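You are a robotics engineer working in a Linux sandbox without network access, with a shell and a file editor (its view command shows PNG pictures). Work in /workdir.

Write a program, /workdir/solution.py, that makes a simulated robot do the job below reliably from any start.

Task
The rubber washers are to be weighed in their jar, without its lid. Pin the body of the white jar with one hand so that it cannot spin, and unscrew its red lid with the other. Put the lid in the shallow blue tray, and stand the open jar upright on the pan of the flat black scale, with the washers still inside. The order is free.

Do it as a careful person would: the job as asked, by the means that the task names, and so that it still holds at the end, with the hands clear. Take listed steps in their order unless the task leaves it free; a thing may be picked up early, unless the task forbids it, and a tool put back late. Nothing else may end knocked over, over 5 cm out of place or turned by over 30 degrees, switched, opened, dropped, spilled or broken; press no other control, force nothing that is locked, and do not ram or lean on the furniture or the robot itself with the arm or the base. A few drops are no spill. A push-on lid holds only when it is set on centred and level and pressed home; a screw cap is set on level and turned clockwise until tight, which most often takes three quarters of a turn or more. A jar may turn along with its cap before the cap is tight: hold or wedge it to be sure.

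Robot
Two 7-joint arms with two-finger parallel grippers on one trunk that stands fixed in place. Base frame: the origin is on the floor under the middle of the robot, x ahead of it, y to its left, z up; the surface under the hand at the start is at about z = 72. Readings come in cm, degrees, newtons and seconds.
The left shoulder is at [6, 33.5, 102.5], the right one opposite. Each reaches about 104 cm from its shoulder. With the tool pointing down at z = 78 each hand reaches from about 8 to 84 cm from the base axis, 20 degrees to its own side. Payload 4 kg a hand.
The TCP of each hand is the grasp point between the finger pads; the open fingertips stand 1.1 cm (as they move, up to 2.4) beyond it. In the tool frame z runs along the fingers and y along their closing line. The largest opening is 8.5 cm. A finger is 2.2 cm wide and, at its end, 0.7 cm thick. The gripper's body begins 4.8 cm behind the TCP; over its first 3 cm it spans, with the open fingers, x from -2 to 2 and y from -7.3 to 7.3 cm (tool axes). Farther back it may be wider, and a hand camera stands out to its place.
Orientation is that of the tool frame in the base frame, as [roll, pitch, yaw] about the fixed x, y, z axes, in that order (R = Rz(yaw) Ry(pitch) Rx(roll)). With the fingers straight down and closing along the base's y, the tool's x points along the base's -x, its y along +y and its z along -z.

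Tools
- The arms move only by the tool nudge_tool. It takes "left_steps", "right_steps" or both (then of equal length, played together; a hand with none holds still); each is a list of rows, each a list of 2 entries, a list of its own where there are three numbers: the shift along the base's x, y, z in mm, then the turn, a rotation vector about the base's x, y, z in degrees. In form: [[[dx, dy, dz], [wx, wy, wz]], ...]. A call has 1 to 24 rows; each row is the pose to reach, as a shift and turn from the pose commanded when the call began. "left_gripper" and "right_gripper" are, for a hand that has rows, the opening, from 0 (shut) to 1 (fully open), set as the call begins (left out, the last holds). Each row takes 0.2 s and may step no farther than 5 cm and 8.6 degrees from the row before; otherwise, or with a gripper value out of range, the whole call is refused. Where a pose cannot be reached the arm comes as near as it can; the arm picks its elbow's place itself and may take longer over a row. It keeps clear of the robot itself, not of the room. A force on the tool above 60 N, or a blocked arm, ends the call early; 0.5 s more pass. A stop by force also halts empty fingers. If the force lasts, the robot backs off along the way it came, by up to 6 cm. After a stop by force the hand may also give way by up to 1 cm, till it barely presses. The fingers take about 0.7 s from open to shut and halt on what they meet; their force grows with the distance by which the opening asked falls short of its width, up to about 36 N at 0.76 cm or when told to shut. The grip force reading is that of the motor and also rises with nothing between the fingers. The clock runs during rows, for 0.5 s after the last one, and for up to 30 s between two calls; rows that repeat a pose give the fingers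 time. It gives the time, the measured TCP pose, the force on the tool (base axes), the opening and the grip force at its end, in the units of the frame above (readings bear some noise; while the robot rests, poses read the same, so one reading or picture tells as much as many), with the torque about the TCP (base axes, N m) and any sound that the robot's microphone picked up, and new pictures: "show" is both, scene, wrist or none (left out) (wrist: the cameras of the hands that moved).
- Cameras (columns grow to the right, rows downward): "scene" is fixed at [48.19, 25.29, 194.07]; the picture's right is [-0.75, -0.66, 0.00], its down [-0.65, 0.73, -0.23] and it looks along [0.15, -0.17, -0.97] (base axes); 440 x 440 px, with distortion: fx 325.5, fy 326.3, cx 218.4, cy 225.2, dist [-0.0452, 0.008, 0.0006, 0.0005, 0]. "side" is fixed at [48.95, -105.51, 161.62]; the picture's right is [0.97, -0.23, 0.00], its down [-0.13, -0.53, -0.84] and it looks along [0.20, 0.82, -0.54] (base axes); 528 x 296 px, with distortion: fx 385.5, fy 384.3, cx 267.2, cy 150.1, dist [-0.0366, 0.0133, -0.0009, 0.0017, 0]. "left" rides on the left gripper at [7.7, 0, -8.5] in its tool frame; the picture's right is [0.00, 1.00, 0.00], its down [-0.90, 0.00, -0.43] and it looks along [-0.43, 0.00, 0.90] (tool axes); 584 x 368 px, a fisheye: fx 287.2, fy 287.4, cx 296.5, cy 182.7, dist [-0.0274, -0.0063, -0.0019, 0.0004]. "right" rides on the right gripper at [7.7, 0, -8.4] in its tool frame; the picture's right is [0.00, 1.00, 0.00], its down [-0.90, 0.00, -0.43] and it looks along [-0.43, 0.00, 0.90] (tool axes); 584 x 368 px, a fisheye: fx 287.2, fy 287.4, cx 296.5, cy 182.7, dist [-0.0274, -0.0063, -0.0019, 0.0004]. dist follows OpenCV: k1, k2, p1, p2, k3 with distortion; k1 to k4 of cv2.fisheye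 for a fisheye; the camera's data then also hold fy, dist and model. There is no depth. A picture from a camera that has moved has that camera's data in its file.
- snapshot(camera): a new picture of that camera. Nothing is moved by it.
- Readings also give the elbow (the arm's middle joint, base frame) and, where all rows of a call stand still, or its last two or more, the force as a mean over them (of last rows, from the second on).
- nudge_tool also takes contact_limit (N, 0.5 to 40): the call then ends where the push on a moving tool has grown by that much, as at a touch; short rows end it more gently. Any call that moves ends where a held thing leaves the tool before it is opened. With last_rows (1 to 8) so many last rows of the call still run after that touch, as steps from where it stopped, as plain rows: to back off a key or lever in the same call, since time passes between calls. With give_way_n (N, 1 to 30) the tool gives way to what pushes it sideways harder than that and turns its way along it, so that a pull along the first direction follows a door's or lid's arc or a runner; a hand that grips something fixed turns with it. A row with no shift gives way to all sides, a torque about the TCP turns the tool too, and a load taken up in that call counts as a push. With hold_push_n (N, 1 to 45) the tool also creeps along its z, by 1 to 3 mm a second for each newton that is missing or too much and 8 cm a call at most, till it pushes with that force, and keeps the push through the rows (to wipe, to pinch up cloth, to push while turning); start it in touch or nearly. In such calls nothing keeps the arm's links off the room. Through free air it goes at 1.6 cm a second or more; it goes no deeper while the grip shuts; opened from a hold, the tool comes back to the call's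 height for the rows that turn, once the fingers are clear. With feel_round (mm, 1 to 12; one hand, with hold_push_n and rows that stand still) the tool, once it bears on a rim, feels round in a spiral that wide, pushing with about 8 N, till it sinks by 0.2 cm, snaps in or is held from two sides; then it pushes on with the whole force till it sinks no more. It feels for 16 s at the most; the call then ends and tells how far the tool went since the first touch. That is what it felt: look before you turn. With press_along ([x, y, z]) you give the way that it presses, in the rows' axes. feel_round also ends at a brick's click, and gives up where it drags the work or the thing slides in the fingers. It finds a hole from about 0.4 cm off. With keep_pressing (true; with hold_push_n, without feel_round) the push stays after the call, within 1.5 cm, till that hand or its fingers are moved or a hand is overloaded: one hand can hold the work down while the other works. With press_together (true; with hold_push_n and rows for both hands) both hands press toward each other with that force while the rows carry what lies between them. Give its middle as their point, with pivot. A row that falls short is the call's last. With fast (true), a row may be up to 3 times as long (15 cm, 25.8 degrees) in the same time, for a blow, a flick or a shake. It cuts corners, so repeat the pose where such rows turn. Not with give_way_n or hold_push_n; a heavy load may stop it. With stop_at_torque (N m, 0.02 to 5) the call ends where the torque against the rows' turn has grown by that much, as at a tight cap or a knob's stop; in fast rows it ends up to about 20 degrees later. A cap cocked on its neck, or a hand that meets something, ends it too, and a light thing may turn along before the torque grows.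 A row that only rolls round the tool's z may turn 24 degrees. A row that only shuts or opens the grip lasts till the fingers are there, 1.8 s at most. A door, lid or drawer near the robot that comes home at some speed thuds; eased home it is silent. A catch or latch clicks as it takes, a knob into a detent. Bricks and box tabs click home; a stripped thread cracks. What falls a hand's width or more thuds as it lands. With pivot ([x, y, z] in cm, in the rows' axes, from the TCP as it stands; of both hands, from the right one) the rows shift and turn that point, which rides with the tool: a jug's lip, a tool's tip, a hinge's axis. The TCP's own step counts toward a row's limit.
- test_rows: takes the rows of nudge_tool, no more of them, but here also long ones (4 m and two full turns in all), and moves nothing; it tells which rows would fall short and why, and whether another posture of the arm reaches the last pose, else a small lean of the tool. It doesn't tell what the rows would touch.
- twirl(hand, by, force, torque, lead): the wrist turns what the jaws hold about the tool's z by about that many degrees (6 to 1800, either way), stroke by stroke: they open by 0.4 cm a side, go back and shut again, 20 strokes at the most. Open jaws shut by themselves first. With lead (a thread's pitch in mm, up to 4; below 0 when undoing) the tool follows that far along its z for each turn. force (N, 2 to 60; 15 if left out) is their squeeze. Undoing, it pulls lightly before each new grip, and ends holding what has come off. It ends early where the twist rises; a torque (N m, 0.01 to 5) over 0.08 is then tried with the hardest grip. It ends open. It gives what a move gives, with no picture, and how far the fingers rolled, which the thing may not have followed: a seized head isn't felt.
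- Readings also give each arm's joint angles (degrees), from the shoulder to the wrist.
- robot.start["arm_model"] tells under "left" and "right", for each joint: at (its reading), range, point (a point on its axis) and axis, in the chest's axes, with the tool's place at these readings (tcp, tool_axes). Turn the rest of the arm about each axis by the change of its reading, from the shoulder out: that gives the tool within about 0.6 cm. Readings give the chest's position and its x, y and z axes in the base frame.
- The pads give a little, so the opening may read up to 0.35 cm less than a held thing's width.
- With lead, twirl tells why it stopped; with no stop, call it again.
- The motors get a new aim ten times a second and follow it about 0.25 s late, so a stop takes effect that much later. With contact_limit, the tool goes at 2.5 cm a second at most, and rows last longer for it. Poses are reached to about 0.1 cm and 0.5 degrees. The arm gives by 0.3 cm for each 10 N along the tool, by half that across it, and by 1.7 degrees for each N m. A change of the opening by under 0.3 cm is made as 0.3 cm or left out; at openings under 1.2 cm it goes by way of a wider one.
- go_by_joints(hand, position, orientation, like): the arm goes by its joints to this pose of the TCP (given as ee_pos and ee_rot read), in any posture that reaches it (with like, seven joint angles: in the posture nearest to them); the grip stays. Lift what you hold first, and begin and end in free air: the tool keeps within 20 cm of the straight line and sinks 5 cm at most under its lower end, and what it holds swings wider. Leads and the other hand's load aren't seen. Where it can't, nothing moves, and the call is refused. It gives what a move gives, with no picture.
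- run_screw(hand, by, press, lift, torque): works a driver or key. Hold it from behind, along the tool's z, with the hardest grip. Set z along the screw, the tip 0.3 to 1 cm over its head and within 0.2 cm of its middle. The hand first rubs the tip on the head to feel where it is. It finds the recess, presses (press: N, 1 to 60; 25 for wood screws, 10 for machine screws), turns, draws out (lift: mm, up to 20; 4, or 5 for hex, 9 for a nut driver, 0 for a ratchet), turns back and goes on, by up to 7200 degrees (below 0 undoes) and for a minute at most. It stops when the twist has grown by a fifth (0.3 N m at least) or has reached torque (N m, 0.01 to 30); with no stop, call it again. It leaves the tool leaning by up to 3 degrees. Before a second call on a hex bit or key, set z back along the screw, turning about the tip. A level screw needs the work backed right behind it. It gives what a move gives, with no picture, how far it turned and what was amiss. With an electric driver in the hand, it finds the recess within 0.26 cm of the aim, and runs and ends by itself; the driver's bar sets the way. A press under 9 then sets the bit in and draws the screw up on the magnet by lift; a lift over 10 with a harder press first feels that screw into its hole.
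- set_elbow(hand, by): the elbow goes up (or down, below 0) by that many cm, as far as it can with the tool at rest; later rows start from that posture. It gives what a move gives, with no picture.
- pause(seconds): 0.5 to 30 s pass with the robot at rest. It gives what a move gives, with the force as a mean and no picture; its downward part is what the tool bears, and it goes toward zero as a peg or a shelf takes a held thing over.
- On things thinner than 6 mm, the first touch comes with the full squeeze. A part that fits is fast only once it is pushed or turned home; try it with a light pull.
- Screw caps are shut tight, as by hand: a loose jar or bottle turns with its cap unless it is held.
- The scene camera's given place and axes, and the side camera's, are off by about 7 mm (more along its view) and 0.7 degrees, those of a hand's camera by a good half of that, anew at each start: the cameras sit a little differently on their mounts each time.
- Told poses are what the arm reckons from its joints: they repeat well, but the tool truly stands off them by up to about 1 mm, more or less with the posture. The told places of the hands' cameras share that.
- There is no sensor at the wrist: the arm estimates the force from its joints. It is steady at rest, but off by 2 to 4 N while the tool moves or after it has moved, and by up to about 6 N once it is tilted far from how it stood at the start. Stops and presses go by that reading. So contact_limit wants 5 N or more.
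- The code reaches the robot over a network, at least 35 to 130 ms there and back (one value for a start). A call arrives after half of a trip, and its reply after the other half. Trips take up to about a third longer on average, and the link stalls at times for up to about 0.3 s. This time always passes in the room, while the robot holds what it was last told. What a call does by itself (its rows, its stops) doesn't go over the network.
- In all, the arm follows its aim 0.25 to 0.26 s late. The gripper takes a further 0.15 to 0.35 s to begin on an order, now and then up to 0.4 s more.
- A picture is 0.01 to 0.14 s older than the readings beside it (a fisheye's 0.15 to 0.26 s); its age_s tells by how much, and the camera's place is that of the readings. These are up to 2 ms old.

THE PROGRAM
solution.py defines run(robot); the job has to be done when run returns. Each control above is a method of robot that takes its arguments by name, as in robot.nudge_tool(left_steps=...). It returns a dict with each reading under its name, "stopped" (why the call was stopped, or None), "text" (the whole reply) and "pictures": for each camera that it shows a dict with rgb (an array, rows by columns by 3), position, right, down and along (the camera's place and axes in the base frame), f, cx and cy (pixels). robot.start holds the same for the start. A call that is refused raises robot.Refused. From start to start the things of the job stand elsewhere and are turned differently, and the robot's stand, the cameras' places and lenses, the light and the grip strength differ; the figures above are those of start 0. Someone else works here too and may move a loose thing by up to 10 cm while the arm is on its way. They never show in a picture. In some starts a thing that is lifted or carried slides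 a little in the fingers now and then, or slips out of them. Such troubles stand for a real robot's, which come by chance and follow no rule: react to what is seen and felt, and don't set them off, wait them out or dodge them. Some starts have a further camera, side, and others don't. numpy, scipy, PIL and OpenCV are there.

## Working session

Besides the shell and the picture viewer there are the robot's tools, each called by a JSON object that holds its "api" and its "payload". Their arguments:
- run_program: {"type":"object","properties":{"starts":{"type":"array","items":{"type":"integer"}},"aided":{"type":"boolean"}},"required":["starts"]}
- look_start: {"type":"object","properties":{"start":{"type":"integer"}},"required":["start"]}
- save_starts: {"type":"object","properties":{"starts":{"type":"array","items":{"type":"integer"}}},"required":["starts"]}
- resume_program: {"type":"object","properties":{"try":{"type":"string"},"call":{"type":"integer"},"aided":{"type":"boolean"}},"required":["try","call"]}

Start 0 reads:
time_s: 0.0
left_ee_pos: [42.21, 18.43, 110.05]
left_ee_rot: [-180.0, 0.0, -179.9]
left_wrist_force: [0.0, 0.0, 0.0]
left_torque: [0.0, 0.0, 0.0]
left_grip_width: 8.53
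left_grip_force: 0.0
left_joint angles: [0.1, 12.5, -27.7, 83.8, 5.8, 85.1, 152.2]
left_elbow: [14.81, 33.6, 143.6]
right_ee_pos: [42.87, -16.64, 108.98]
right_ee_rot: [-180.0, 0.0, -180.0]
right_wrist_force: [0.0, 0.0, 0.0]
right_torque: [0.0, 0.0, 0.0]
right_grip_width: 8.53
right_grip_force: 0.2
right_joint angles: [-8.8, 17.4, -45.0, 83.0, 12.3, 84.6, 144.0]
right_elbow: [17.91, -35.59, 142.81]
chest position: [0.02, 0.0, 102.48]
chest axes: [[1.0, -0.0002, 0.0], [0.0002, 1.0, 0.0], [0.0, 0.0, 1.0]]
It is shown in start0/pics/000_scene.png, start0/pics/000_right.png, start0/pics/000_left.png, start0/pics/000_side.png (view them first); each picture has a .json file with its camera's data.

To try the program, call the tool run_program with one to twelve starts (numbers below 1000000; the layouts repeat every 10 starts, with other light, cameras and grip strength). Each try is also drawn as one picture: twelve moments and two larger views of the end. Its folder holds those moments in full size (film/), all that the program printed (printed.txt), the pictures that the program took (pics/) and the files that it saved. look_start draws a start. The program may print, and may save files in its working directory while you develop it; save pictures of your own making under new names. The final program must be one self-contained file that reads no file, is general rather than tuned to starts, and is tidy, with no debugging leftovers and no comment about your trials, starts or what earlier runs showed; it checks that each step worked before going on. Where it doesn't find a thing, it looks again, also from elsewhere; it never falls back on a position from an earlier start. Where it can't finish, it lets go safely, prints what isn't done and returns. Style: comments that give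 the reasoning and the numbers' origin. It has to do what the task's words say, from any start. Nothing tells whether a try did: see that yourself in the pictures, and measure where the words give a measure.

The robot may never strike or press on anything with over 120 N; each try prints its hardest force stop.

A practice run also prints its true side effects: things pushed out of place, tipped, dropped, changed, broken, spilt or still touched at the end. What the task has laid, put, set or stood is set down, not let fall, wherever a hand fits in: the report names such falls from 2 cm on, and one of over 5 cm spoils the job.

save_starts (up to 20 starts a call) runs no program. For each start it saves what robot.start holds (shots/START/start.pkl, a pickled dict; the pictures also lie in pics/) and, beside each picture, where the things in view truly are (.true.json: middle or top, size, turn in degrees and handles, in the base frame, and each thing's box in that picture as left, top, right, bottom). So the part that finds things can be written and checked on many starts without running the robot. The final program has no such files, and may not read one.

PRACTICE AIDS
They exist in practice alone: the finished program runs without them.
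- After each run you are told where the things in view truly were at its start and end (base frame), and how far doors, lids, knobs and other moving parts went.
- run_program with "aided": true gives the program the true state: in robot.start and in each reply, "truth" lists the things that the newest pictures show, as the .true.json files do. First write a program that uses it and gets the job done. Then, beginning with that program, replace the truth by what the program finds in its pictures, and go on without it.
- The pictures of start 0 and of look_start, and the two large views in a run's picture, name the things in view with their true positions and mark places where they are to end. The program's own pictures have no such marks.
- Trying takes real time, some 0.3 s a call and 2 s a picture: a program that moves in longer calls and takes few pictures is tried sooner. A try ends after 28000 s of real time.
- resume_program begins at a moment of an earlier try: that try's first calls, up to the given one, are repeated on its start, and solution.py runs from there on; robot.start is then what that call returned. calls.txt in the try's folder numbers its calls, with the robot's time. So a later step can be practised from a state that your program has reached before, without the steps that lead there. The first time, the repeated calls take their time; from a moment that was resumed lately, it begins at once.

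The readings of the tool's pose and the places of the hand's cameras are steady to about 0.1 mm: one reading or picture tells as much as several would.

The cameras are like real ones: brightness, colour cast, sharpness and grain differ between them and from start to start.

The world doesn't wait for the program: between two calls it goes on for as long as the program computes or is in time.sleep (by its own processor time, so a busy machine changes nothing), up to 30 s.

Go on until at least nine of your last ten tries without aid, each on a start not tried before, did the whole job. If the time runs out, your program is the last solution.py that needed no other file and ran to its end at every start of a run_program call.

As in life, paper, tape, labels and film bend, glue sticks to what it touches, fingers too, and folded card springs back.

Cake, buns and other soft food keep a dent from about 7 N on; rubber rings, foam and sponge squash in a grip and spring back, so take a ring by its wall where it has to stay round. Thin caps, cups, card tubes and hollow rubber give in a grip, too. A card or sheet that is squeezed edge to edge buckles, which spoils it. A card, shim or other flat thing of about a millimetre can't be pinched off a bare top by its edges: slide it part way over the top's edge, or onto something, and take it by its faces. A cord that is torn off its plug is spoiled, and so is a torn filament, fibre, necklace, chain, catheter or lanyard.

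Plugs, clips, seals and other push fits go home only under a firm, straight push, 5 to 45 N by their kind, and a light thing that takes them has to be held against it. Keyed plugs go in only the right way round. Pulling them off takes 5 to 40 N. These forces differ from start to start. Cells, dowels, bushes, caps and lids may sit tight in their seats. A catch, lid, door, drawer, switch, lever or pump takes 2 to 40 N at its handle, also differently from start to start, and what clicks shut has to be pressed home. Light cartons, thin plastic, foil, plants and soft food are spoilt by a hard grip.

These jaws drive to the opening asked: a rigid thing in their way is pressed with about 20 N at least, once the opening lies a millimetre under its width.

```bash
cd /workdir; ls -laR . | head -60; cat start0/pics/*.json; nproc; python3 -c "import sys,cv2,numpy,scipy;print(sys.version,cv2.__version__,numpy.__version__,scipy.__version__)"
```

```text
.:
total 16
drwxr-xr-x  4 agent agent 4096 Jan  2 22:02 .
drwxr-xr-x 22 root  root  4096 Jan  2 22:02 ..
drwxr-xr-x  2 agent agent 4096 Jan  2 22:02 pics
drwxr-xr-x  3 agent agent 4096 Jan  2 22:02 start0

./pics:
total 8
drwxr-xr-x 2 agent agent 4096 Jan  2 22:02 .
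drwxr-xr-x 4 agent agent 4096 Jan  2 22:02 ..

./start0:
total 12
drwxr-xr-x 3 agent agent 4096 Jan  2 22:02 .
drwxr-xr-x 4 agent agent 4096 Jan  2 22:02 ..
drwxr-xr-x 2 agent agent 4096 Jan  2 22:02 pics

./start0/pics:
total 1216
drwxr-xr-x 2 agent agent   4096 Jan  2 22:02 .
drwxr-xr-x 3 agent agent   4096 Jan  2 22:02 ..
-rw-r--r-- 1 agent agent    269 Jan  1  1970 000_left.json
-rw-r--r-- 1 agent agent 336947 Jan  1  1970 000_left.png
-rw-r--r-- 1 agent agent    272 Jan  1  1970 000_right.json
-rw-r--r-- 1 agent agent 294953 Jan  1  1970 000_right.png
-rw-r--r-- 1 agent agent    274 Jan  1  1970 000_scene.json
-rw-r--r-- 1 agent agent 329670 Jan  1  1970 000_scene.png
-rw-r--r-- 1 agent agent    277 Jan  1  1970 000_side.json
-rw-r--r-- 1 agent agent 247439 Jan  1  1970 000_side.png
{"position": [34.5, 18.53, 118.52], "right": [-0.0009, 1.0, -0.0005], "down": [0.903, 0.001, 0.4296], "along": [0.4296, -0.0001, -0.903], "f": 287.2, "cx": 296.5, "cy": 182.7, "fy": 287.4, "dist": [-0.0274, -0.0063, -0.0019, 0.0004], "model": "fisheye", "age_s": 0.234}{"position": [35.08, -16.67, 117.29], "right": [0.0008, 1.0, 0.0005], "down": [0.9029, -0.0009, 0.4299], "along": [0.4299, 0.0002, -0.9029], "f": 287.2, "cx": 296.5, "cy": 182.7, "fy": 287.4, "dist": [-0.0274, -0.0063, -0.0019, 0.0004], "model": "fisheye", "age_s": 0.189}{"position": [48.19, 25.29, 194.07], "right": [-0.7485, -0.6631, 0.0], "down": [-0.6454, 0.7286, -0.2294], "along": [0.1521, -0.1717, -0.9733], "f": 325.5, "cx": 218.4, "cy": 225.2, "fy": 326.3, "dist": [-0.0452, 0.008, 0.0006, 0.0005, 0], "model": "radial", "age_s": 0.027}{"position": [48.95, -105.51, 161.62], "right": [0.9721, -0.2344, 0.0], "down": [-0.1269, -0.5263, -0.8408], "along": [0.1971, 0.8173, -0.5414], "f": 385.5, "cx": 267.2, "cy": 150.1, "fy":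 384.3, "dist": [-0.0366, 0.0133, -0.0009, 0.0017, 0], "model": "radial", "age_s": 0.036}2
3.13.15 (main, Aug  5 2026, 12:25:43) [GCC 15.3.0] 4.12.0 2.3.5 1.16.1
```

View /workdir/start0/pics/000_scene.png

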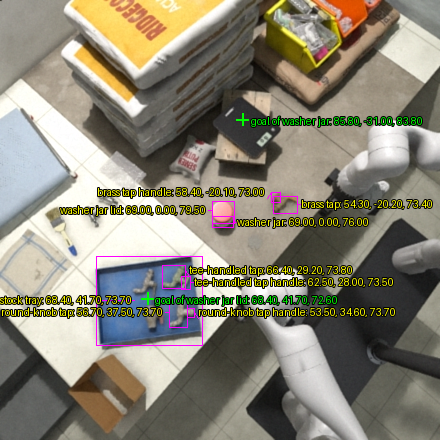

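View /workdir/start0/pics/000_right.png

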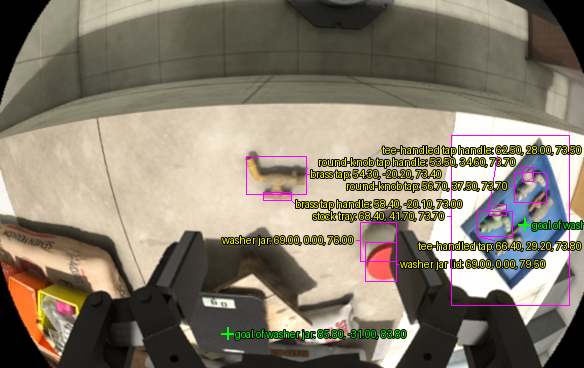

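View /workdir/start0/pics/000_left.png

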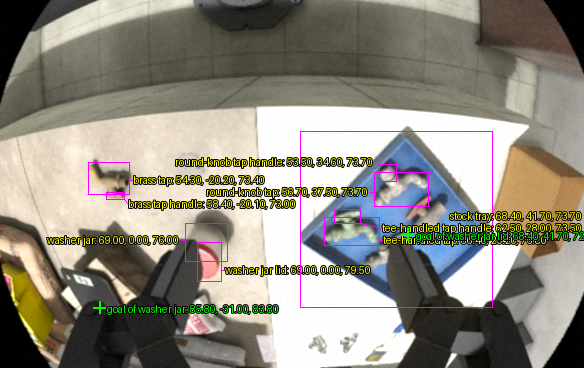

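View /workdir/start0/pics/000_side.png

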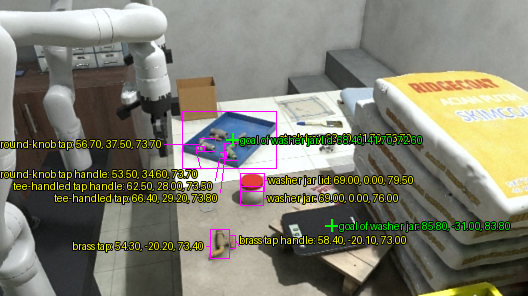

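{"api": "save_starts", "payload": {"starts": [0,1,2,3,4,5,6,7,8,9,10,11,12,13,14,15,16,17,18,19]}}

```text
shots/0: start.pkl, pics/000_scene.true.json, pics/000_right.true.json, pics/000_left.true.json, pics/000_side.true.json
shots/1: start.pkl, pics/000_scene.true.json, pics/000_right.true.json, pics/000_left.true.json, pics/000_side.true.json
shots/2: start.pkl, pics/000_scene.true.json, pics/000_right.true.json, pics/000_left.true.json, pics/000_side.true.json
shots/3: start.pkl, pics/000_scene.true.json, pics/000_right.true.json, pics/000_left.true.json, pics/000_side.true.json
shots/4: start.pkl, pics/000_scene.true.json, pics/000_right.true.json, pics/000_left.true.json, pics/000_side.true.json
shots/5: start.pkl, pics/000_scene.true.json, pics/000_right.true.json, pics/000_left.true.json, pics/000_side.true.json
shots/6: start.pkl, pics/000_scene.true.json, pics/000_right.true.json, pics/000_left.true.json, pics/000_side.true.json
shots/7: start.pkl, pics/000_scene.true.json, pics/000_right.true.json, pics/000_left.true.json, pics/000_side.true.json
shots/8: start.pkl, pics/000_scene.true.json, pics/000_right.true.json, pics/000_left.true.json, pics/000_side.true.json
shots/9: start.pkl, pics/000_scene.true.json, pics/000_right.true.json, pics/000_left.true.json, pics/000_side.true.json
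shots/10: start.pkl, pics/000_scene.true.json, pics/000_right.true.json, pics/000_left.true.json, pics/000_side.true.json
shots/11: start.pkl, pics/000_scene.true.json, pics/000_right.true.json, pics/000_left.true.json, pics/000_side.true.json
shots/12: start.pkl, pics/000_scene.true.json, pics/000_right.true.json, pics/000_left.true.json, pics/000_side.true.json
shots/13: start.pkl, pics/000_scene.true.json, pics/000_right.true.json, pics/000_left.true.json, pics/000_side.true.json
shots/14: start.pkl, pics/000_scene.true.json, pics/000_right.true.json, pics/000_left.true.json, pics/000_side.true.json
shots/15: start.pkl, pics/000_scene.true.json, pics/000_right.true.json, pics/000_left.true.json, pics/000_side.true.json
shots/16: start.pkl, pics/000_scene.true.json, pics/000_right.true.json, pics/000_left.true.json, pics/000_side.true.json
shots/17: start.pkl, pics/000_scene.true.json, pics/000_right.true.json, pics/000_left.true.json, pics/000_side.true.json
shots/18: start.pkl, pics/000_scene.true.json, pics/000_right.true.json, pics/000_left.true.json, pics/000_side.true.json
shots/19: start.pkl, pics/000_scene.true.json, pics/000_right.true.json, pics/000_left.true.json, pics/000_side.true.json
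```

```bash
cd /workdir; ls shots/0 shots/0/pics; cat shots/0/pics/000_scene.true.json; echo; python3 -c "
import pickle,pprint
s=pickle.load(open('shots/0/start.pkl','rb'))
for k,v in s.items():
    if k=='pictures':
        for c,p in v.items(): print(c,{a:(b if a!='rgb' else b.shape) for a,b in p.items()})
    else: print(k, ':', pprint.pformat(v,width=200))
"
```

```text
shots/0:
pics
start.pkl

shots/0/pics:
000_left.json
000_left.png
000_left.true.json
000_right.json
000_right.png
000_right.true.json
000_scene.json
000_scene.png
000_scene.true.json
000_side.json
000_side.png
000_side.true.json
{"time_s": 0.0, "things": [{"name": "washer jar", "centre": [69.0, 0.0, 76.0], "size": [8.0, 8.0, 8.0], "yaw": -70.0, "tilt": 0, "foot_top_z": [72.0, 80.0], "box": [212, 216, 233, 227]}, {"name": "washer jar lid", "centre": [69.0, 0.0, 79.5], "size": [8.1, 8.0, 1.6], "yaw": -70.0, "tilt": 0, "foot_top_z": [78.7, 80.3], "box": [212, 201, 234, 223]}, {"name": "stock tray", "centre": [68.4, 41.7, 73.7], "size": [36.0, 27.0, 3.5], "yaw": 50.0, "tilt": 0, "foot_top_z": [72.0, 75.5], "box": [96, 256, 202, 345]}, {"name": "kitchen scale pan", "top": [85.8, -31.0, 83.8], "size": [14.6, 14.0], "yaw": -90.0}, {"name": "brass tap", "centre": [54.3, -20.2, 73.4], "size": [10.1, 6.3, 3.0], "yaw": -91.0, "tilt": 6, "foot_top_z": [71.3, 75.4], "box": [273, 196, 297, 213]}, {"name": "brass tap handle", "centre": [58.4, -20.1, 73.0], "handles": [[58.5, -20.1, 73.0]], "moves": "turns", "axis": [-1.0, 0.01, 0.08], "pivot": [58.5, -20.1, 73.0], "now": 0.0, "shut_open": [0.0, 90.0], "box": [271, 192, 280, 202]}, {"name": "round-knob tap handle", "centre": [53.5, 34.6, 73.7], "handles": [[53.7, 34.7, 73.7]], "moves": "turns", "axis": [0.74, 0.67, 0.02], "pivot": [53.7, 34.7, 73.7], "now": 0.0, "shut_open":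 [0.0, 90.0], "box": [187, 308, 194, 317]}, {"name": "tee-handled tap handle", "centre": [62.5, 28.0, 73.5], "handles": [[62.4, 28.0, 73.5]], "moves": "turns", "axis": [0.96, 0.26, 0.08], "pivot": [62.4, 28.0, 73.5], "now": 0.0, "shut_open": [0.0, 90.0], "box": [181, 276, 190, 289]}, {"name": "round-knob tap", "centre": [56.7, 37.5, 73.7], "size": [10.1, 6.3, 3.0], "yaw": 132.0, "tilt": 1, "foot_top_z": [72.1, 75.4], "box": [169, 298, 187, 327]}, {"name": "tee-handled tap", "centre": [66.4, 29.2, 73.8], "size": [10.1, 6.3, 3.0], "yaw": 105.0, "tilt": 5, "foot_top_z": [72.0, 75.6], "box": [162, 265, 185, 288]}]}
stopped : None
text : ('time_s: 0.0\n'
 'left_ee_pos: [42.21, 18.43, 110.05]\n'
 'left_ee_rot: [-180.0, 0.0, -179.9]\n'
 'left_wrist_force: [0.0, 0.0, 0.0]\n'
 'left_torque: [0.0, 0.0, 0.0]\n'
 'left_grip_width: 8.53\n'
 'left_grip_force: 0.0\n'
 'left_joint angles: [0.1, 12.5, -27.7, 83.8, 5.8, 85.1, 152.2]\n'
 'left_elbow: [14.81, 33.6, 143.6]\n'
 'right_ee_pos: [42.87, -16.64, 108.98]\n'
 'right_ee_rot: [-180.0, 0.0, -180.0]\n'
 'right_wrist_force: [0.0, 0.0, 0.0]\n'
 'right_torque: [0.0, 0.0, 0.0]\n'
 'right_grip_width: 8.53\n'
 'right_grip_force: 0.2\n'
 'right_joint angles: [-8.8, 17.4, -45.0, 83.0, 12.3, 84.6, 144.0]\n'
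 'right_elbow: [17.91, -35.59, 142.81]\n'
 'chest position: [0.02, 0.0, 102.48]\n'
 'chest axes: [[1.0, -0.0002, 0.0], [0.0002, 1.0, 0.0], [0.0, 0.0, 1.0]]')
time_s : 0.0
left_ee_pos : [42.21, 18.43, 110.05]
left_ee_rot : [-180.0, 0.0, -179.9]
left_wrist_force : [0.0, 0.0, 0.0]
left_torque : [0.0, 0.0, 0.0]
left_grip_width : 8.53
left_grip_force : 0.0
left_joint angles : [0.1, 12.5, -27.7, 83.8, 5.8, 85.1, 152.2]
left_elbow : [14.81, 33.6, 143.6]
right_ee_pos : [42.87, -16.64, 108.98]
right_ee_rot : [-180.0, 0.0, -180.0]
right_wrist_force : [0.0, 0.0, 0.0]
right_torque : [0.0, 0.0, 0.0]
right_grip_width : 8.53
right_grip_force : 0.2
right_joint angles : [-8.8, 17.4, -45.0, 83.0, 12.3, 84.6, 144.0]
right_elbow : [17.91, -35.59, 142.81]
chest position : [0.02, 0.0, 102.48]
chest axes : [[1.0, -0.0002, 0.0], [0.0002, 1.0, 0.0], [0.0, 0.0, 1.0]]
scene {'position': array([ 48.19,  25.29, 194.07]), 'right': array([-0.7485, -0.6631,  0.    ]), 'down': array([-0.6454,  0.7286, -0.2294]), 'along': array([ 0.1521, -0.1717, -0.9733]), 'f': 325.5, 'cx': 218.4, 'cy': 225.2, 'fy': 326.3, 'dist': array([-0.0452,  0.008 ,  0.0006,  0.0005,  0.    ]), 'model': 'radial', 'age_s': 0.027, 'rgb': (440, 440, 3)}
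right {'position': array([ 35.08, -16.67, 117.29]), 'right': array([8.e-04, 1.e+00, 5.e-04]), 'down': array([ 9.029e-01, -9.000e-04,  4.299e-01]), 'along': array([ 4.299e-01,  2.000e-04, -9.029e-01]), 'f': 287.2, 'cx': 296.5, 'cy': 182.7, 'fy': 287.4, 'dist': array([-0.0274, -0.0063, -0.0019,  0.0004]), 'model': 'fisheye', 'age_s': 0.189, 'rgb': (368, 584, 3)}
left {'position': array([ 34.5 ,  18.53, 118.52]), 'right': array([-9.e-04,  1.e+00, -5.e-04]), 'down': array([0.903 , 0.001 , 0.4296]), 'along': array([ 4.296e-01, -1.000e-04, -9.030e-01]), 'f': 287.2, 'cx': 296.5, 'cy': 182.7, 'fy': 287.4, 'dist': array([-0.0274, -0.0063, -0.0019,  0.0004]), 'model': 'fisheye', 'age_s': 0.234, 'rgb': (368, 584, 3)}
side {'position': array([  48.95, -105.51,  161.62]), 'right': array([ 0.9721, -0.2344,  0.    ]), 'down': array([-0.1269, -0.5263, -0.8408]), 'along': array([ 0.1971,  0.8173, -0.5414]), 'f': 385.5, 'cx': 267.2, 'cy': 150.1, 'fy': 384.3, 'dist': array([-0.0366,  0.0133, -0.0009,  0.0017,  0.    ]), 'model': 'radial', 'age_s': 0.036, 'rgb': (296, 528, 3)}
arm_model : {'left': {'at': [0.12, 12.46, -27.67, 83.84, 5.77, 85.12, 152.2],
          'axis': [[0.0, 0.0, -1.0], [0.0021, 1.0, 0.0], [0.2158, -0.0005, 0.9764], [0.4553, 0.8847, -0.1002], [0.882, -0.4636, -0.0852], [0.4653, 0.8852, -0.0001], [-0.0002, 0.0, -1.0]],
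          'point': [[6.0, 33.0, -12.84], [6.0, 33.54, 0.0], [10.54, 34.17, 20.54], [14.79, 33.59, 41.15], [32.89, 23.37, 39.44], [42.22, 18.44, 38.53], [42.21, 18.42, 21.79]],
          'range': [[-175.0, 175.0], [-126.0, 126.0], [-175.0, 175.0], [2.0, 145.0], [-175.0, 175.0], [-117.0, 117.0], [-175.0, 175.0]],
          'slides': [False, False, False, False, False, False, False],
          'tcp': [42.2, 18.42, 7.58],
          'tool_axes': [[-1.0, -0.0013, 0.0002], [-0.0013, 1.0, 0.0], [-0.0002, 0.0, -1.0]]},
 'right': {'at': [-8.82, 17.44, -44.98, 82.99, 12.26, 84.58, 143.99],
           'axis': [[0.0, 0.0, 1.0], [0.1533, 0.9882, 0.0], [-0.2962, 0.0459, -0.954], [-0.5579, 0.8024, 0.2118], [-0.8056, -0.585, 0.094], [-0.5875, 0.8092, 0.0005], [0.0, -0.0006, 1.0]],
           'point': [[6.0, -33.0, -12.84], [5.92, -33.53, 0.0], [12.05, -35.13, 20.07], [17.93, -35.58, 40.28], [34.36, -22.88, 38.45], [42.88, -16.67, 37.46], [42.88, -16.64, 20.71]],
           'range': [[-175.0, 175.0], [-126.0, 126.0], [-175.0, 175.0], [2.0, 145.0], [-175.0, 175.0], [-117.0, 117.0], [-175.0, 175.0]],
           'slides': [False, False, False, False, False, False, False],
           'tcp': [42.88, -16.63, 6.51],
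           'tool_axes': [[-1.0, 0.0005, 0.0], [0.0005, 1.0, 0.0006], [0.0, 0.0006, -1.0]]}}
```

```bash
cd /workdir; python3 -c "
import pickle,json,glob
for i in range(20):
    s=pickle.load(open(f'shots/{i}/start.pkl','rb'))
    print(i,list(s['pictures']),s['left_ee_pos'],s['right_ee_pos'],s['chest position'], s['pictures']['scene']['position'],s['pictures']['scene']['along'],s['pictures']['scene']['rgb'].shape)
    seen={}
    for f in glob.glob(f'shots/{i}/pics/*.true.json'):
        d=json.load(open(f))
        if i==1 and 'side' in f: print(d)
"
```

```text
0 ['scene', 'right', 'left', 'side'] [42.21, 18.43, 110.05] [42.87, -16.64, 108.98] [0.02, 0.0, 102.48] [ 48.19  25.29 194.07] [ 0.1521 -0.1717 -0.9733] (440, 440, 3)
1 ['scene', 'right', 'left', 'side'] [48.39, 24.6, 106.29] [50.63, -19.7, 103.88] [-0.02, 0.03, 102.48] [ 71.61  25.44 194.5 ] [-0.1683 -0.1652 -0.9718] (440, 440, 3)
{'time_s': 0.0, 'things': [{'name': 'washer jar', 'centre': [59.0, 5.0, 76.0], 'size': [8.0, 8.0, 8.0], 'yaw': -70.0, 'tilt': 0, 'foot_top_z': [72.0, 80.0], 'box': [270, 153, 289, 169]}, {'name': 'washer jar lid', 'centre': [59.0, 5.0, 79.5], 'size': [8.1, 8.0, 1.6], 'yaw': -70.0, 'tilt': 0, 'foot_top_z': [78.7, 80.3], 'box': [270, 142, 290, 161]}, {'name': 'stock tray', 'centre': [57.5, 50.0, 73.7], 'size': [36.0, 27.0, 3.5], 'yaw': 89.0, 'tilt': 0, 'foot_top_z': [72.0, 75.5], 'box': [295, 73, 384, 142]}, {'name': 'kitchen scale pan', 'top': [75.8, -26.0, 83.8], 'size': [14.6, 14.0], 'yaw': -90.0}, {'name': 'kitchen scale tare button', 'centre': [65.4, -31.5, 83.9], 'handles': [[65.4, -31.5, 84.0]], 'moves': 'slides', 'axis': [0.0, 0.0, -1.0], 'now': -0.0, 'shut_open': [0.0, 0.2], 'box': [215, 216, 221, 222]}, {'name': 'brass tap handle', 'centre': [48.4, -15.1, 73.0], 'handles':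 [[48.5, -15.1, 73.0]], 'moves': 'turns', 'axis': [-1.0, 0.01, 0.08], 'pivot': [48.5, -15.1, 73.0], 'now': 0.0, 'shut_open': [0.0, 90.0], 'box': [222, 169, 233, 178]}, {'name': 'brass tap', 'centre': [44.3, -15.2, 73.4], 'size': [10.1, 6.3, 3.0], 'yaw': -91.0, 'tilt': 6, 'foot_top_z': [71.3, 75.4], 'box': [207, 159, 233, 175]}, {'name': 'kitchen scale', 'centre': [74.0, -26.0, 82.9], 'size': [17.0, 22.0, 1.8], 'yaw': -90.0, 'tilt': 0, 'foot_top_z': [82.0, 83.8], 'box': [209, 190, 288, 269]}, {'name': 'round-knob tap handle', 'centre': [50.6, 35.0, 73.7], 'handles': [[50.6, 35.2, 73.7]], 'moves': 'turns', 'axis': [0.15, 0.99, 0.02], 'pivot': [50.6, 35.2, 73.7], 'now': 0.0, 'shut_open': [0.0, 90.0], 'box': [306, 110, 312, 115]}, {'name': 'round-knob tap', 'centre': [51.1, 39.4, 73.7], 'size': [10.1, 6.3, 3.0], 'yaw': 171.0, 'tilt': 1, 'foot_top_z': [72.1, 75.4], 'box': [310, 99, 323, 116]}, {'name': 'wooden footstool', 'centre': [75.8, -26.5, 77.0], 'size': [31.0, 19.0, 10.0], 'yaw': -55.0, 'tilt': 0, 'foot_top_z': [72.0, 82.0], 'box': [209, 186, 287, 288]}, {'name': 'tee-handled tap handle', 'centre': [61.6, 35.6, 73.5], 'handles': [[61.6, 35.6, 73.5]], 'moves': 'turns', 'axis': [0.58, 0.81, 0.08], 'pivot': [61.6, 35.6, 73.5], 'now': 0.0, 'shut_open': [0.0, 90.0], 'box': [326, 120, 331, 129]}, {'name': 'tee-handled tap', 'centre': [63.9, 39.0, 73.8], 'size': [10.1, 6.3, 3.0], 'yaw': 144.0, 'tilt': 5, 'foot_top_z': [72.0, 75.6], 'box': [330, 114, 341, 132]}, {'name': 'ball valve handle', 'centre': [51.3, 46.0, 73.3], 'handles': [[51.3, 45.9, 73.3]], 'moves': 'turns', 'axis': [0.0, 0.97, 0.24], 'pivot': [51.3, 45.9, 73.3], 'now': 0.0, 'shut_open': [0.0, 90.0], 'box': [319, 99, 330, 107]}, {'name': 'ball valve', 'centre': [51.3, 49.0, 74.1], 'size': [7.6, 4.2, 3.8], 'yaw': -180.0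, 'tilt': 14, 'foot_top_z': [71.7, 76.4], 'box': [321, 92, 337, 105]}, {'name': 'black-lever tap handle', 'centre': [60.3, 47.3, 73.2], 'handles': [[62.1, 46.5, 73.4]], 'moves': 'turns', 'axis': [0.45, 0.89, 0.07], 'pivot': [62.1, 46.5, 73.4], 'now': 0.0, 'shut_open': [0.0, 90.0], 'box': [335, 105, 346, 115]}]}
2 ['scene', 'right', 'left', 'side'] [43.72, 14.45, 106.3] [49.08, -23.33, 106.9] [0.02, 0.01, 102.48] [ 67.67  -2.82 189.15] [-0.0958 -0.0621 -0.9935] (440, 440, 3)
3 ['scene', 'right', 'left', 'side'] [44.72, 10.93, 112.6] [40.3, -22.01, 111.31] [-0.01, 0.01, 102.49] [104.66  -5.2  180.03] [-0.4004 -0.0297 -0.9159] (440, 440, 3)
4 ['scene', 'right', 'left', 'side'] [49.47, 22.51, 106.54] [47.88, -25.81, 102.48] [-0.01, -0.01, 102.47] [ 81.35  -1.26 187.27] [-0.1998  0.0106 -0.9798] (440, 440, 3)
5 ['scene', 'right', 'left', 'side'] [47.43, 26.48, 106.2] [42.08, -18.47, 112.96] [-0.02, -0.01, 102.48] [ 87.81   7.76 191.97] [-0.2851 -0.0344 -0.9579] (440, 440, 3)
6 ['scene', 'right', 'left', 'side'] [48.92, 23.66, 106.13] [43.81, -13.92, 108.19] [-0.01, -0.0, 102.48] [ 98.81   1.63 183.49] [-0.3572 -0.0097 -0.934 ] (440, 440, 3)
7 ['scene', 'right', 'left', 'side'] [39.95, 22.79, 112.83] [44.17, -12.69, 111.57] [0.03, 0.01, 102.5] [ 73.62  -8.45 187.16] [-0.1332  0.066  -0.9889] (440, 440, 3)
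8 ['scene', 'right', 'left', 'side'] [50.66, 27.38, 105.14] [49.26, -23.03, 106.02] [-0.01, 0.0, 102.48] [ 77.03   8.41 194.58] [-0.1509 -0.031  -0.9881] (440, 440, 3)
9 ['scene', 'right', 'left', 'side'] [42.41, 17.72, 107.88] [47.9, -25.66, 107.42] [-0.0, -0.0, 102.47] [ 62.57  12.26 188.44] [-0.0238 -0.1362 -0.9904] (440, 440, 3)
10 ['scene', 'right', 'left', 'side'] [50.01, 21.29, 103.06] [43.28, -15.58, 109.82] [-0.0, 0.01, 102.48] [ 98.96  -6.21 190.22] [-0.2943  0.0752 -0.9528] (440, 440, 3)
11 ['scene', 'right', 'left', 'side'] [47.87, 25.62, 103.69] [42.86, -16.62, 108.48] [-0.0, 0.0, 102.49] [ 46.54  26.44 194.75] [ 0.084  -0.1483 -0.9854] (440, 440, 3)
12 ['scene', 'right', 'left', 'side'] [52.1, 15.31, 103.09] [42.06, -18.69, 107.47] [0.01, -0.01, 102.47] [ 87.67  35.84 215.63] [-0.2379 -0.3171 -0.9181] (440, 440, 3)
13 ['scene', 'right', 'left', 'side'] [49.91, 21.51, 105.83] [48.39, -24.72, 105.72] [0.01, -0.0, 102.48] [ 79.58   0.73 185.99] [-0.1158 -0.0912 -0.9891] (440, 440, 3)
14 ['scene', 'right', 'left', 'side'] [43.21, 15.76, 109.62] [43.23, -15.69, 112.4] [-0.01, -0.01, 102.48] [ 97.02   9.96 182.94] [-0.3735 -0.1232 -0.9194] (440, 440, 3)
15 ['scene', 'right', 'left', 'side'] [41.52, 19.6, 112.22] [42.99, -16.3, 108.62] [0.01, 0.0, 102.46] [ 90.66  34.58 188.6 ] [-0.313  -0.2828 -0.9066] (440, 440, 3)
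16 ['scene', 'right', 'left', 'side'] [43.15, 15.96, 108.3] [49.05, -23.52, 106.95] [0.01, 0.01, 102.48] [ 92.29  29.69 182.96] [-0.2875 -0.2733 -0.918 ] (440, 440, 3)
17 ['scene', 'right', 'left', 'side'] [49.18, 22.93, 102.95] [42.48, -17.63, 112.93] [0.01, -0.0, 102.48] [ 88.37  -9.09 183.71] [-0.2316  0.0577 -0.9711] (440, 440, 3)
18 ['scene', 'right', 'left', 'side'] [42.21, 18.15, 112.47] [42.62, -17.29, 109.65] [-0.0, -0.0, 102.46] [ 73.83  22.96 194.51] [-0.1121 -0.1771 -0.9778] (440, 440, 3)
19 ['scene', 'right', 'left', 'side'] [42.77, 16.9, 113.12] [41.31, -20.24, 112.23] [0.01, -0.02, 102.47] [ 69.1    8.44 188.5 ] [-0.047  -0.1026 -0.9936] (440, 440, 3)
```

```bash
cd /workdir; mkdir -p dev view; cat > dev/common.py <<'E'
import pickle,json,glob,numpy as np,cv2
def load(i): return pickle.load(open(f'/workdir/shots/{i}/start.pkl','rb'))
def truth(i):
    seen={}
    for f in sorted(glob.glob(f'/workdir/shots/{i}/pics/*.true.json')):
        for t in json.load(open(f))['things']: seen[t['name']]=t
    return seen
def save(name,rgb): cv2.imwrite('/workdir/view/'+name,cv2.cvtColor(np.ascontiguousarray(rgb),cv2.COLOR_RGB2BGR))
def grid(ims,n):
    h=max(i.shape[0] for i in ims); w=max(i.shape[1] for i in ims)
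    out=np.zeros((h*((len(ims)+n-1)//n),w*n,3),np.uint8)
    for k,i in enumerate(ims): out[k//n*h:k//n*h+i.shape[0],k%n*w:k%n*w+i.shape[1]]=i
    return out
E
cd dev; python3 -c "
from common import *
for i in range(20):
    T=truth(i)
    print(i)
    for n,t in T.items():
        if 'handle' in n: continue
        if i<10 or n in('washer jar','stock tray','kitchen scale pan'): print('   ',n,t.get('centre',t.get('top')),t.get('size'),t.get('yaw'))
save('scene_a.png',grid([load(i)['pictures']['scene']['rgb'] for i in range(12)],4))
save('side_a.png',grid([load(i)['pictures']['side']['rgb'] for i in range(12)],3))
"
```

```text
0
    washer jar [69.0, 0.0, 76.0] [8.0, 8.0, 8.0] -70.0
    washer jar lid [69.0, 0.0, 79.5] [8.1, 8.0, 1.6] -70.0
    stock tray [68.4, 41.7, 73.7] [36.0, 27.0, 3.5] 50.0
    kitchen scale pan [85.8, -31.0, 83.8] [14.6, 14.0] -90.0
    brass tap [54.3, -20.2, 73.4] [10.1, 6.3, 3.0] -91.0
    round-knob tap [56.7, 37.5, 73.7] [10.1, 6.3, 3.0] 132.0
1
    washer jar [59.0, 5.0, 76.0] [8.0, 8.0, 8.0] -70.0
    washer jar lid [59.0, 5.0, 79.5] [8.1, 8.0, 1.6] -70.0
    stock tray [57.5, 50.0, 73.7] [36.0, 27.0, 3.5] 89.0
    kitchen scale pan [75.8, -26.0, 83.8] [14.6, 14.0] -90.0
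    kitchen scale tare button [65.4, -31.5, 83.9] None None
    brass tap [44.3, -15.2, 73.4] [10.1, 6.3, 3.0] -91.0
    kitchen scale [74.0, -26.0, 82.9] [17.0, 22.0, 1.8] -90.0
    round-knob tap [51.1, 39.4, 73.7] [10.1, 6.3, 3.0] 171.0
    wooden footstool [75.8, -26.5, 77.0] [31.0, 19.0, 10.0] -55.0
    ball valve [51.3, 49.0, 74.1] [7.6, 4.2, 3.8] -180.0
2
    washer jar [64.0, -5.0, 76.0] [8.0, 8.0, 8.0] -70.0
    washer jar lid [64.0, -5.0, 79.5] [8.1, 8.0, 1.6] -70.0
    stock tray [55.5, 22.8, 73.7] [36.0, 27.0, 3.5] 170.0
    kitchen scale pan [80.8, -36.0, 83.8] [14.6, 14.0] -90.0
    brass tap [49.3, -25.2, 73.4] [10.1, 6.3, 3.0] -91.0
    ball valve [55.4, 16.5, 74.1] [7.6, 4.2, 3.8] -99.0
    kitchen scale tare button [70.4, -41.5, 83.9] None None
    black-lever tap [56.2, 29.1, 73.6] [10.1, 6.3, 3.0] -127.0
    round-knob tap [64.9, 14.7, 73.7] [10.1, 6.3, 3.0] -108.0
    kitchen scale [79.0, -36.0, 82.9] [17.0, 22.0, 1.8] -90.0
3
    washer jar [69.0, -5.0, 76.0] [8.0, 8.0, 8.0] -70.0
    washer jar lid [69.0, -5.0, 79.5] [8.1, 8.0, 1.6] -70.0
    stock tray [77.5, 24.5, 73.7] [36.0, 27.0, 3.5] 175.0
    kitchen scale pan [85.8, -36.0, 83.8] [14.6, 14.0] -90.0
    brass tap [54.3, -25.2, 73.4] [10.1, 6.3, 3.0] -91.0
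4
    washer jar [64.0, 0.0, 76.0] [8.0, 8.0, 8.0] -70.0
    washer jar lid [64.0, 0.0, 79.5] [8.1, 8.0, 1.6] -70.0
    stock tray [69.7, 30.4, 73.7] [36.0, 27.0, 3.5] -92.0
    kitchen scale pan [80.8, -31.0, 83.8] [14.6, 14.0] -90.0
    brass tap [49.3, -20.2, 73.4] [10.1, 6.3, 3.0] -91.0
    kitchen scale tare button [70.4, -36.5, 83.9] None None
    black-lever tap [63.3, 30.1, 73.6] [10.1, 6.3, 3.0] -28.0
    kitchen scale [79.0, -31.0, 82.9] [17.0, 22.0, 1.8] -90.0
    wooden footstool [80.8, -31.5, 77.0] [31.0, 19.0, 10.0] -55.0
    ball valve [76.0, 31.3, 74.1] [7.6, 4.2, 3.8] -1.0
5
    washer jar [64.0, 0.0, 76.0] [8.0, 8.0, 8.0] -70.0
    washer jar lid [64.0, 0.0, 79.5] [8.1, 8.0, 1.6] -70.0
    stock tray [63.2, 40.2, 73.7] [36.0, 27.0, 3.5] -113.0
    kitchen scale pan [80.8, -31.0, 83.8] [14.6, 14.0] -90.0
    black-lever tap [57.2, 42.3, 73.6] [10.1, 6.3, 3.0] -49.0
    brass tap [49.3, -20.2, 73.4] [10.1, 6.3, 3.0] -91.0
    ball valve [69.4, 38.7, 74.1] [7.6, 4.2, 3.8] -22.0
    kitchen scale tare button [70.4, -36.5, 83.9] None None
6
    washer jar [64.0, 0.0, 76.0] [8.0, 8.0, 8.0] -70.0
    washer jar lid [64.0, 0.0, 79.5] [8.1, 8.0, 1.6] -70.0
    stock tray [70.4, 36.8, 73.7] [36.0, 27.0, 3.5] 175.0
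    kitchen scale pan [80.8, -31.0, 83.8] [14.6, 14.0] -90.0
    brass tap [49.3, -20.2, 73.4] [10.1, 6.3, 3.0] -91.0
    ball valve [71.0, 30.5, 74.1] [7.6, 4.2, 3.8] -94.0
    kitchen scale tare button [70.4, -36.5, 83.9] None None
    black-lever tap [70.5, 43.2, 73.6] [10.1, 6.3, 3.0] -121.0
7
    washer jar [64.0, 5.0, 76.0] [8.0, 8.0, 8.0] -70.0
    washer jar lid [64.0, 5.0, 79.5] [8.1, 8.0, 1.6] -70.0
    stock tray [58.0, 36.3, 73.7] [36.0, 27.0, 3.5] -5.0
    kitchen scale pan [80.8, -26.0, 83.8] [14.6, 14.0] -90.0
    brass tap [49.3, -15.2, 73.4] [10.1, 6.3, 3.0] -91.0
    kitchen scale tare button [70.4, -31.5, 83.9] None None
    black-lever tap [57.9, 29.9, 73.6] [10.1, 6.3, 3.0] 59.0
    round-knob tap [47.9, 43.5, 73.7] [10.1, 6.3, 3.0] 77.0
8
    washer jar [64.0, 0.0, 76.0] [8.0, 8.0, 8.0] -70.0
    washer jar lid [64.0, 0.0, 79.5] [8.1, 8.0, 1.6] -70.0
    stock tray [67.3, 42.1, 73.7] [36.0, 27.0, 3.5] -108.0
    kitchen scale pan [80.8, -31.0, 83.8] [14.6, 14.0] -90.0
    brass tap [49.3, -20.2, 73.4] [10.1, 6.3, 3.0] -91.0
    kitchen scale tare button [70.4, -36.5, 83.9] None None
    black-lever tap [61.1, 43.6, 73.6] [10.1, 6.3, 3.0] -44.0
    kitchen scale [79.0, -31.0, 82.9] [17.0, 22.0, 1.8] -90.0
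    ball valve [73.6, 41.1, 74.1] [7.6, 4.2, 3.8] -17.0
    wooden footstool [80.8, -31.5, 77.0] [31.0, 19.0, 10.0] -55.0
9
    washer jar [64.0, 0.0, 76.0] [8.0, 8.0, 8.0] -70.0
    washer jar lid [64.0, 0.0, 79.5] [8.1, 8.0, 1.6] -70.0
    stock tray [70.9, 28.6, 73.7] [36.0, 27.0, 3.5] 85.0
    kitchen scale pan [80.8, -31.0, 83.8] [14.6, 14.0] -90.0
    kitchen scale tare button [70.4, -36.5, 83.9] None None
    brass tap [49.3, -20.2, 73.4] [10.1, 6.3, 3.0] -91.0
    kitchen scale [79.0, -31.0, 82.9] [17.0, 22.0, 1.8] -90.0
    round-knob tap [63.7, 18.4, 73.7] [10.1, 6.3, 3.0] 167.0
    ball valve [64.6, 28.1, 74.1] [7.6, 4.2, 3.8] 176.0
    wooden footstool [80.8, -31.5, 77.0] [31.0, 19.0, 10.0] -55.0
10
    washer jar [69.0, 0.0, 76.0] [8.0, 8.0, 8.0] -70.0
    stock tray [68.4, 41.7, 73.7] [36.0, 27.0, 3.5] 50.0
    kitchen scale pan [85.8, -31.0, 83.8] [14.6, 14.0] -90.0
11
    washer jar [59.0, 5.0, 76.0] [8.0, 8.0, 8.0] -70.0
    stock tray [57.5, 50.0, 73.7] [36.0, 27.0, 3.5] 89.0
    kitchen scale pan [75.8, -26.0, 83.8] [14.6, 14.0] -90.0
12
    washer jar [64.0, -5.0, 76.0] [8.0, 8.0, 8.0] -70.0
    stock tray [55.5, 22.8, 73.7] [36.0, 27.0, 3.5] 170.0
    kitchen scale pan [80.8, -36.0, 83.8] [14.6, 14.0] -90.0
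13
    washer jar [69.0, -5.0, 76.0] [8.0, 8.0, 8.0] -70.0
    stock tray [77.5, 24.5, 73.7] [36.0, 27.0, 3.5] 175.0
    kitchen scale pan [85.8, -36.0, 83.8] [14.6, 14.0] -90.0
14
    washer jar [64.0, 0.0, 76.0] [8.0, 8.0, 8.0] -70.0
    stock tray [69.7, 30.4, 73.7] [36.0, 27.0, 3.5] -92.0
    kitchen scale pan [80.8, -31.0, 83.8] [14.6, 14.0] -90.0
15
    washer jar [64.0, 0.0, 76.0] [8.0, 8.0, 8.0] -70.0
    stock tray [63.2, 40.2, 73.7] [36.0, 27.0, 3.5] -113.0
    kitchen scale pan [80.8, -31.0, 83.8] [14.6, 14.0] -90.0
16
    washer jar [64.0, 0.0, 76.0] [8.0, 8.0, 8.0] -70.0
    stock tray [70.4, 36.8, 73.7] [36.0, 27.0, 3.5] 175.0
    kitchen scale pan [80.8, -31.0, 83.8] [14.6, 14.0] -90.0
17
    washer jar [64.0, 5.0, 76.0] [8.0, 8.0, 8.0] -70.0
    stock tray [58.0, 36.3, 73.7] [36.0, 27.0, 3.5] -5.0
    kitchen scale pan [80.8, -26.0, 83.8] [14.6, 14.0] -90.0
18
    washer jar [64.0, 0.0, 76.0] [8.0, 8.0, 8.0] -70.0
    stock tray [67.3, 42.1, 73.7] [36.0, 27.0, 3.5] -108.0
    kitchen scale pan [80.8, -31.0, 83.8] [14.6, 14.0] -90.0
19
    washer jar [64.0, 0.0, 76.0] [8.0, 8.0, 8.0] -70.0
    stock tray [70.9, 28.6, 73.7] [36.0, 27.0, 3.5] 85.0
    kitchen scale pan [80.8, -31.0, 83.8] [14.6, 14.0] -90.0
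```

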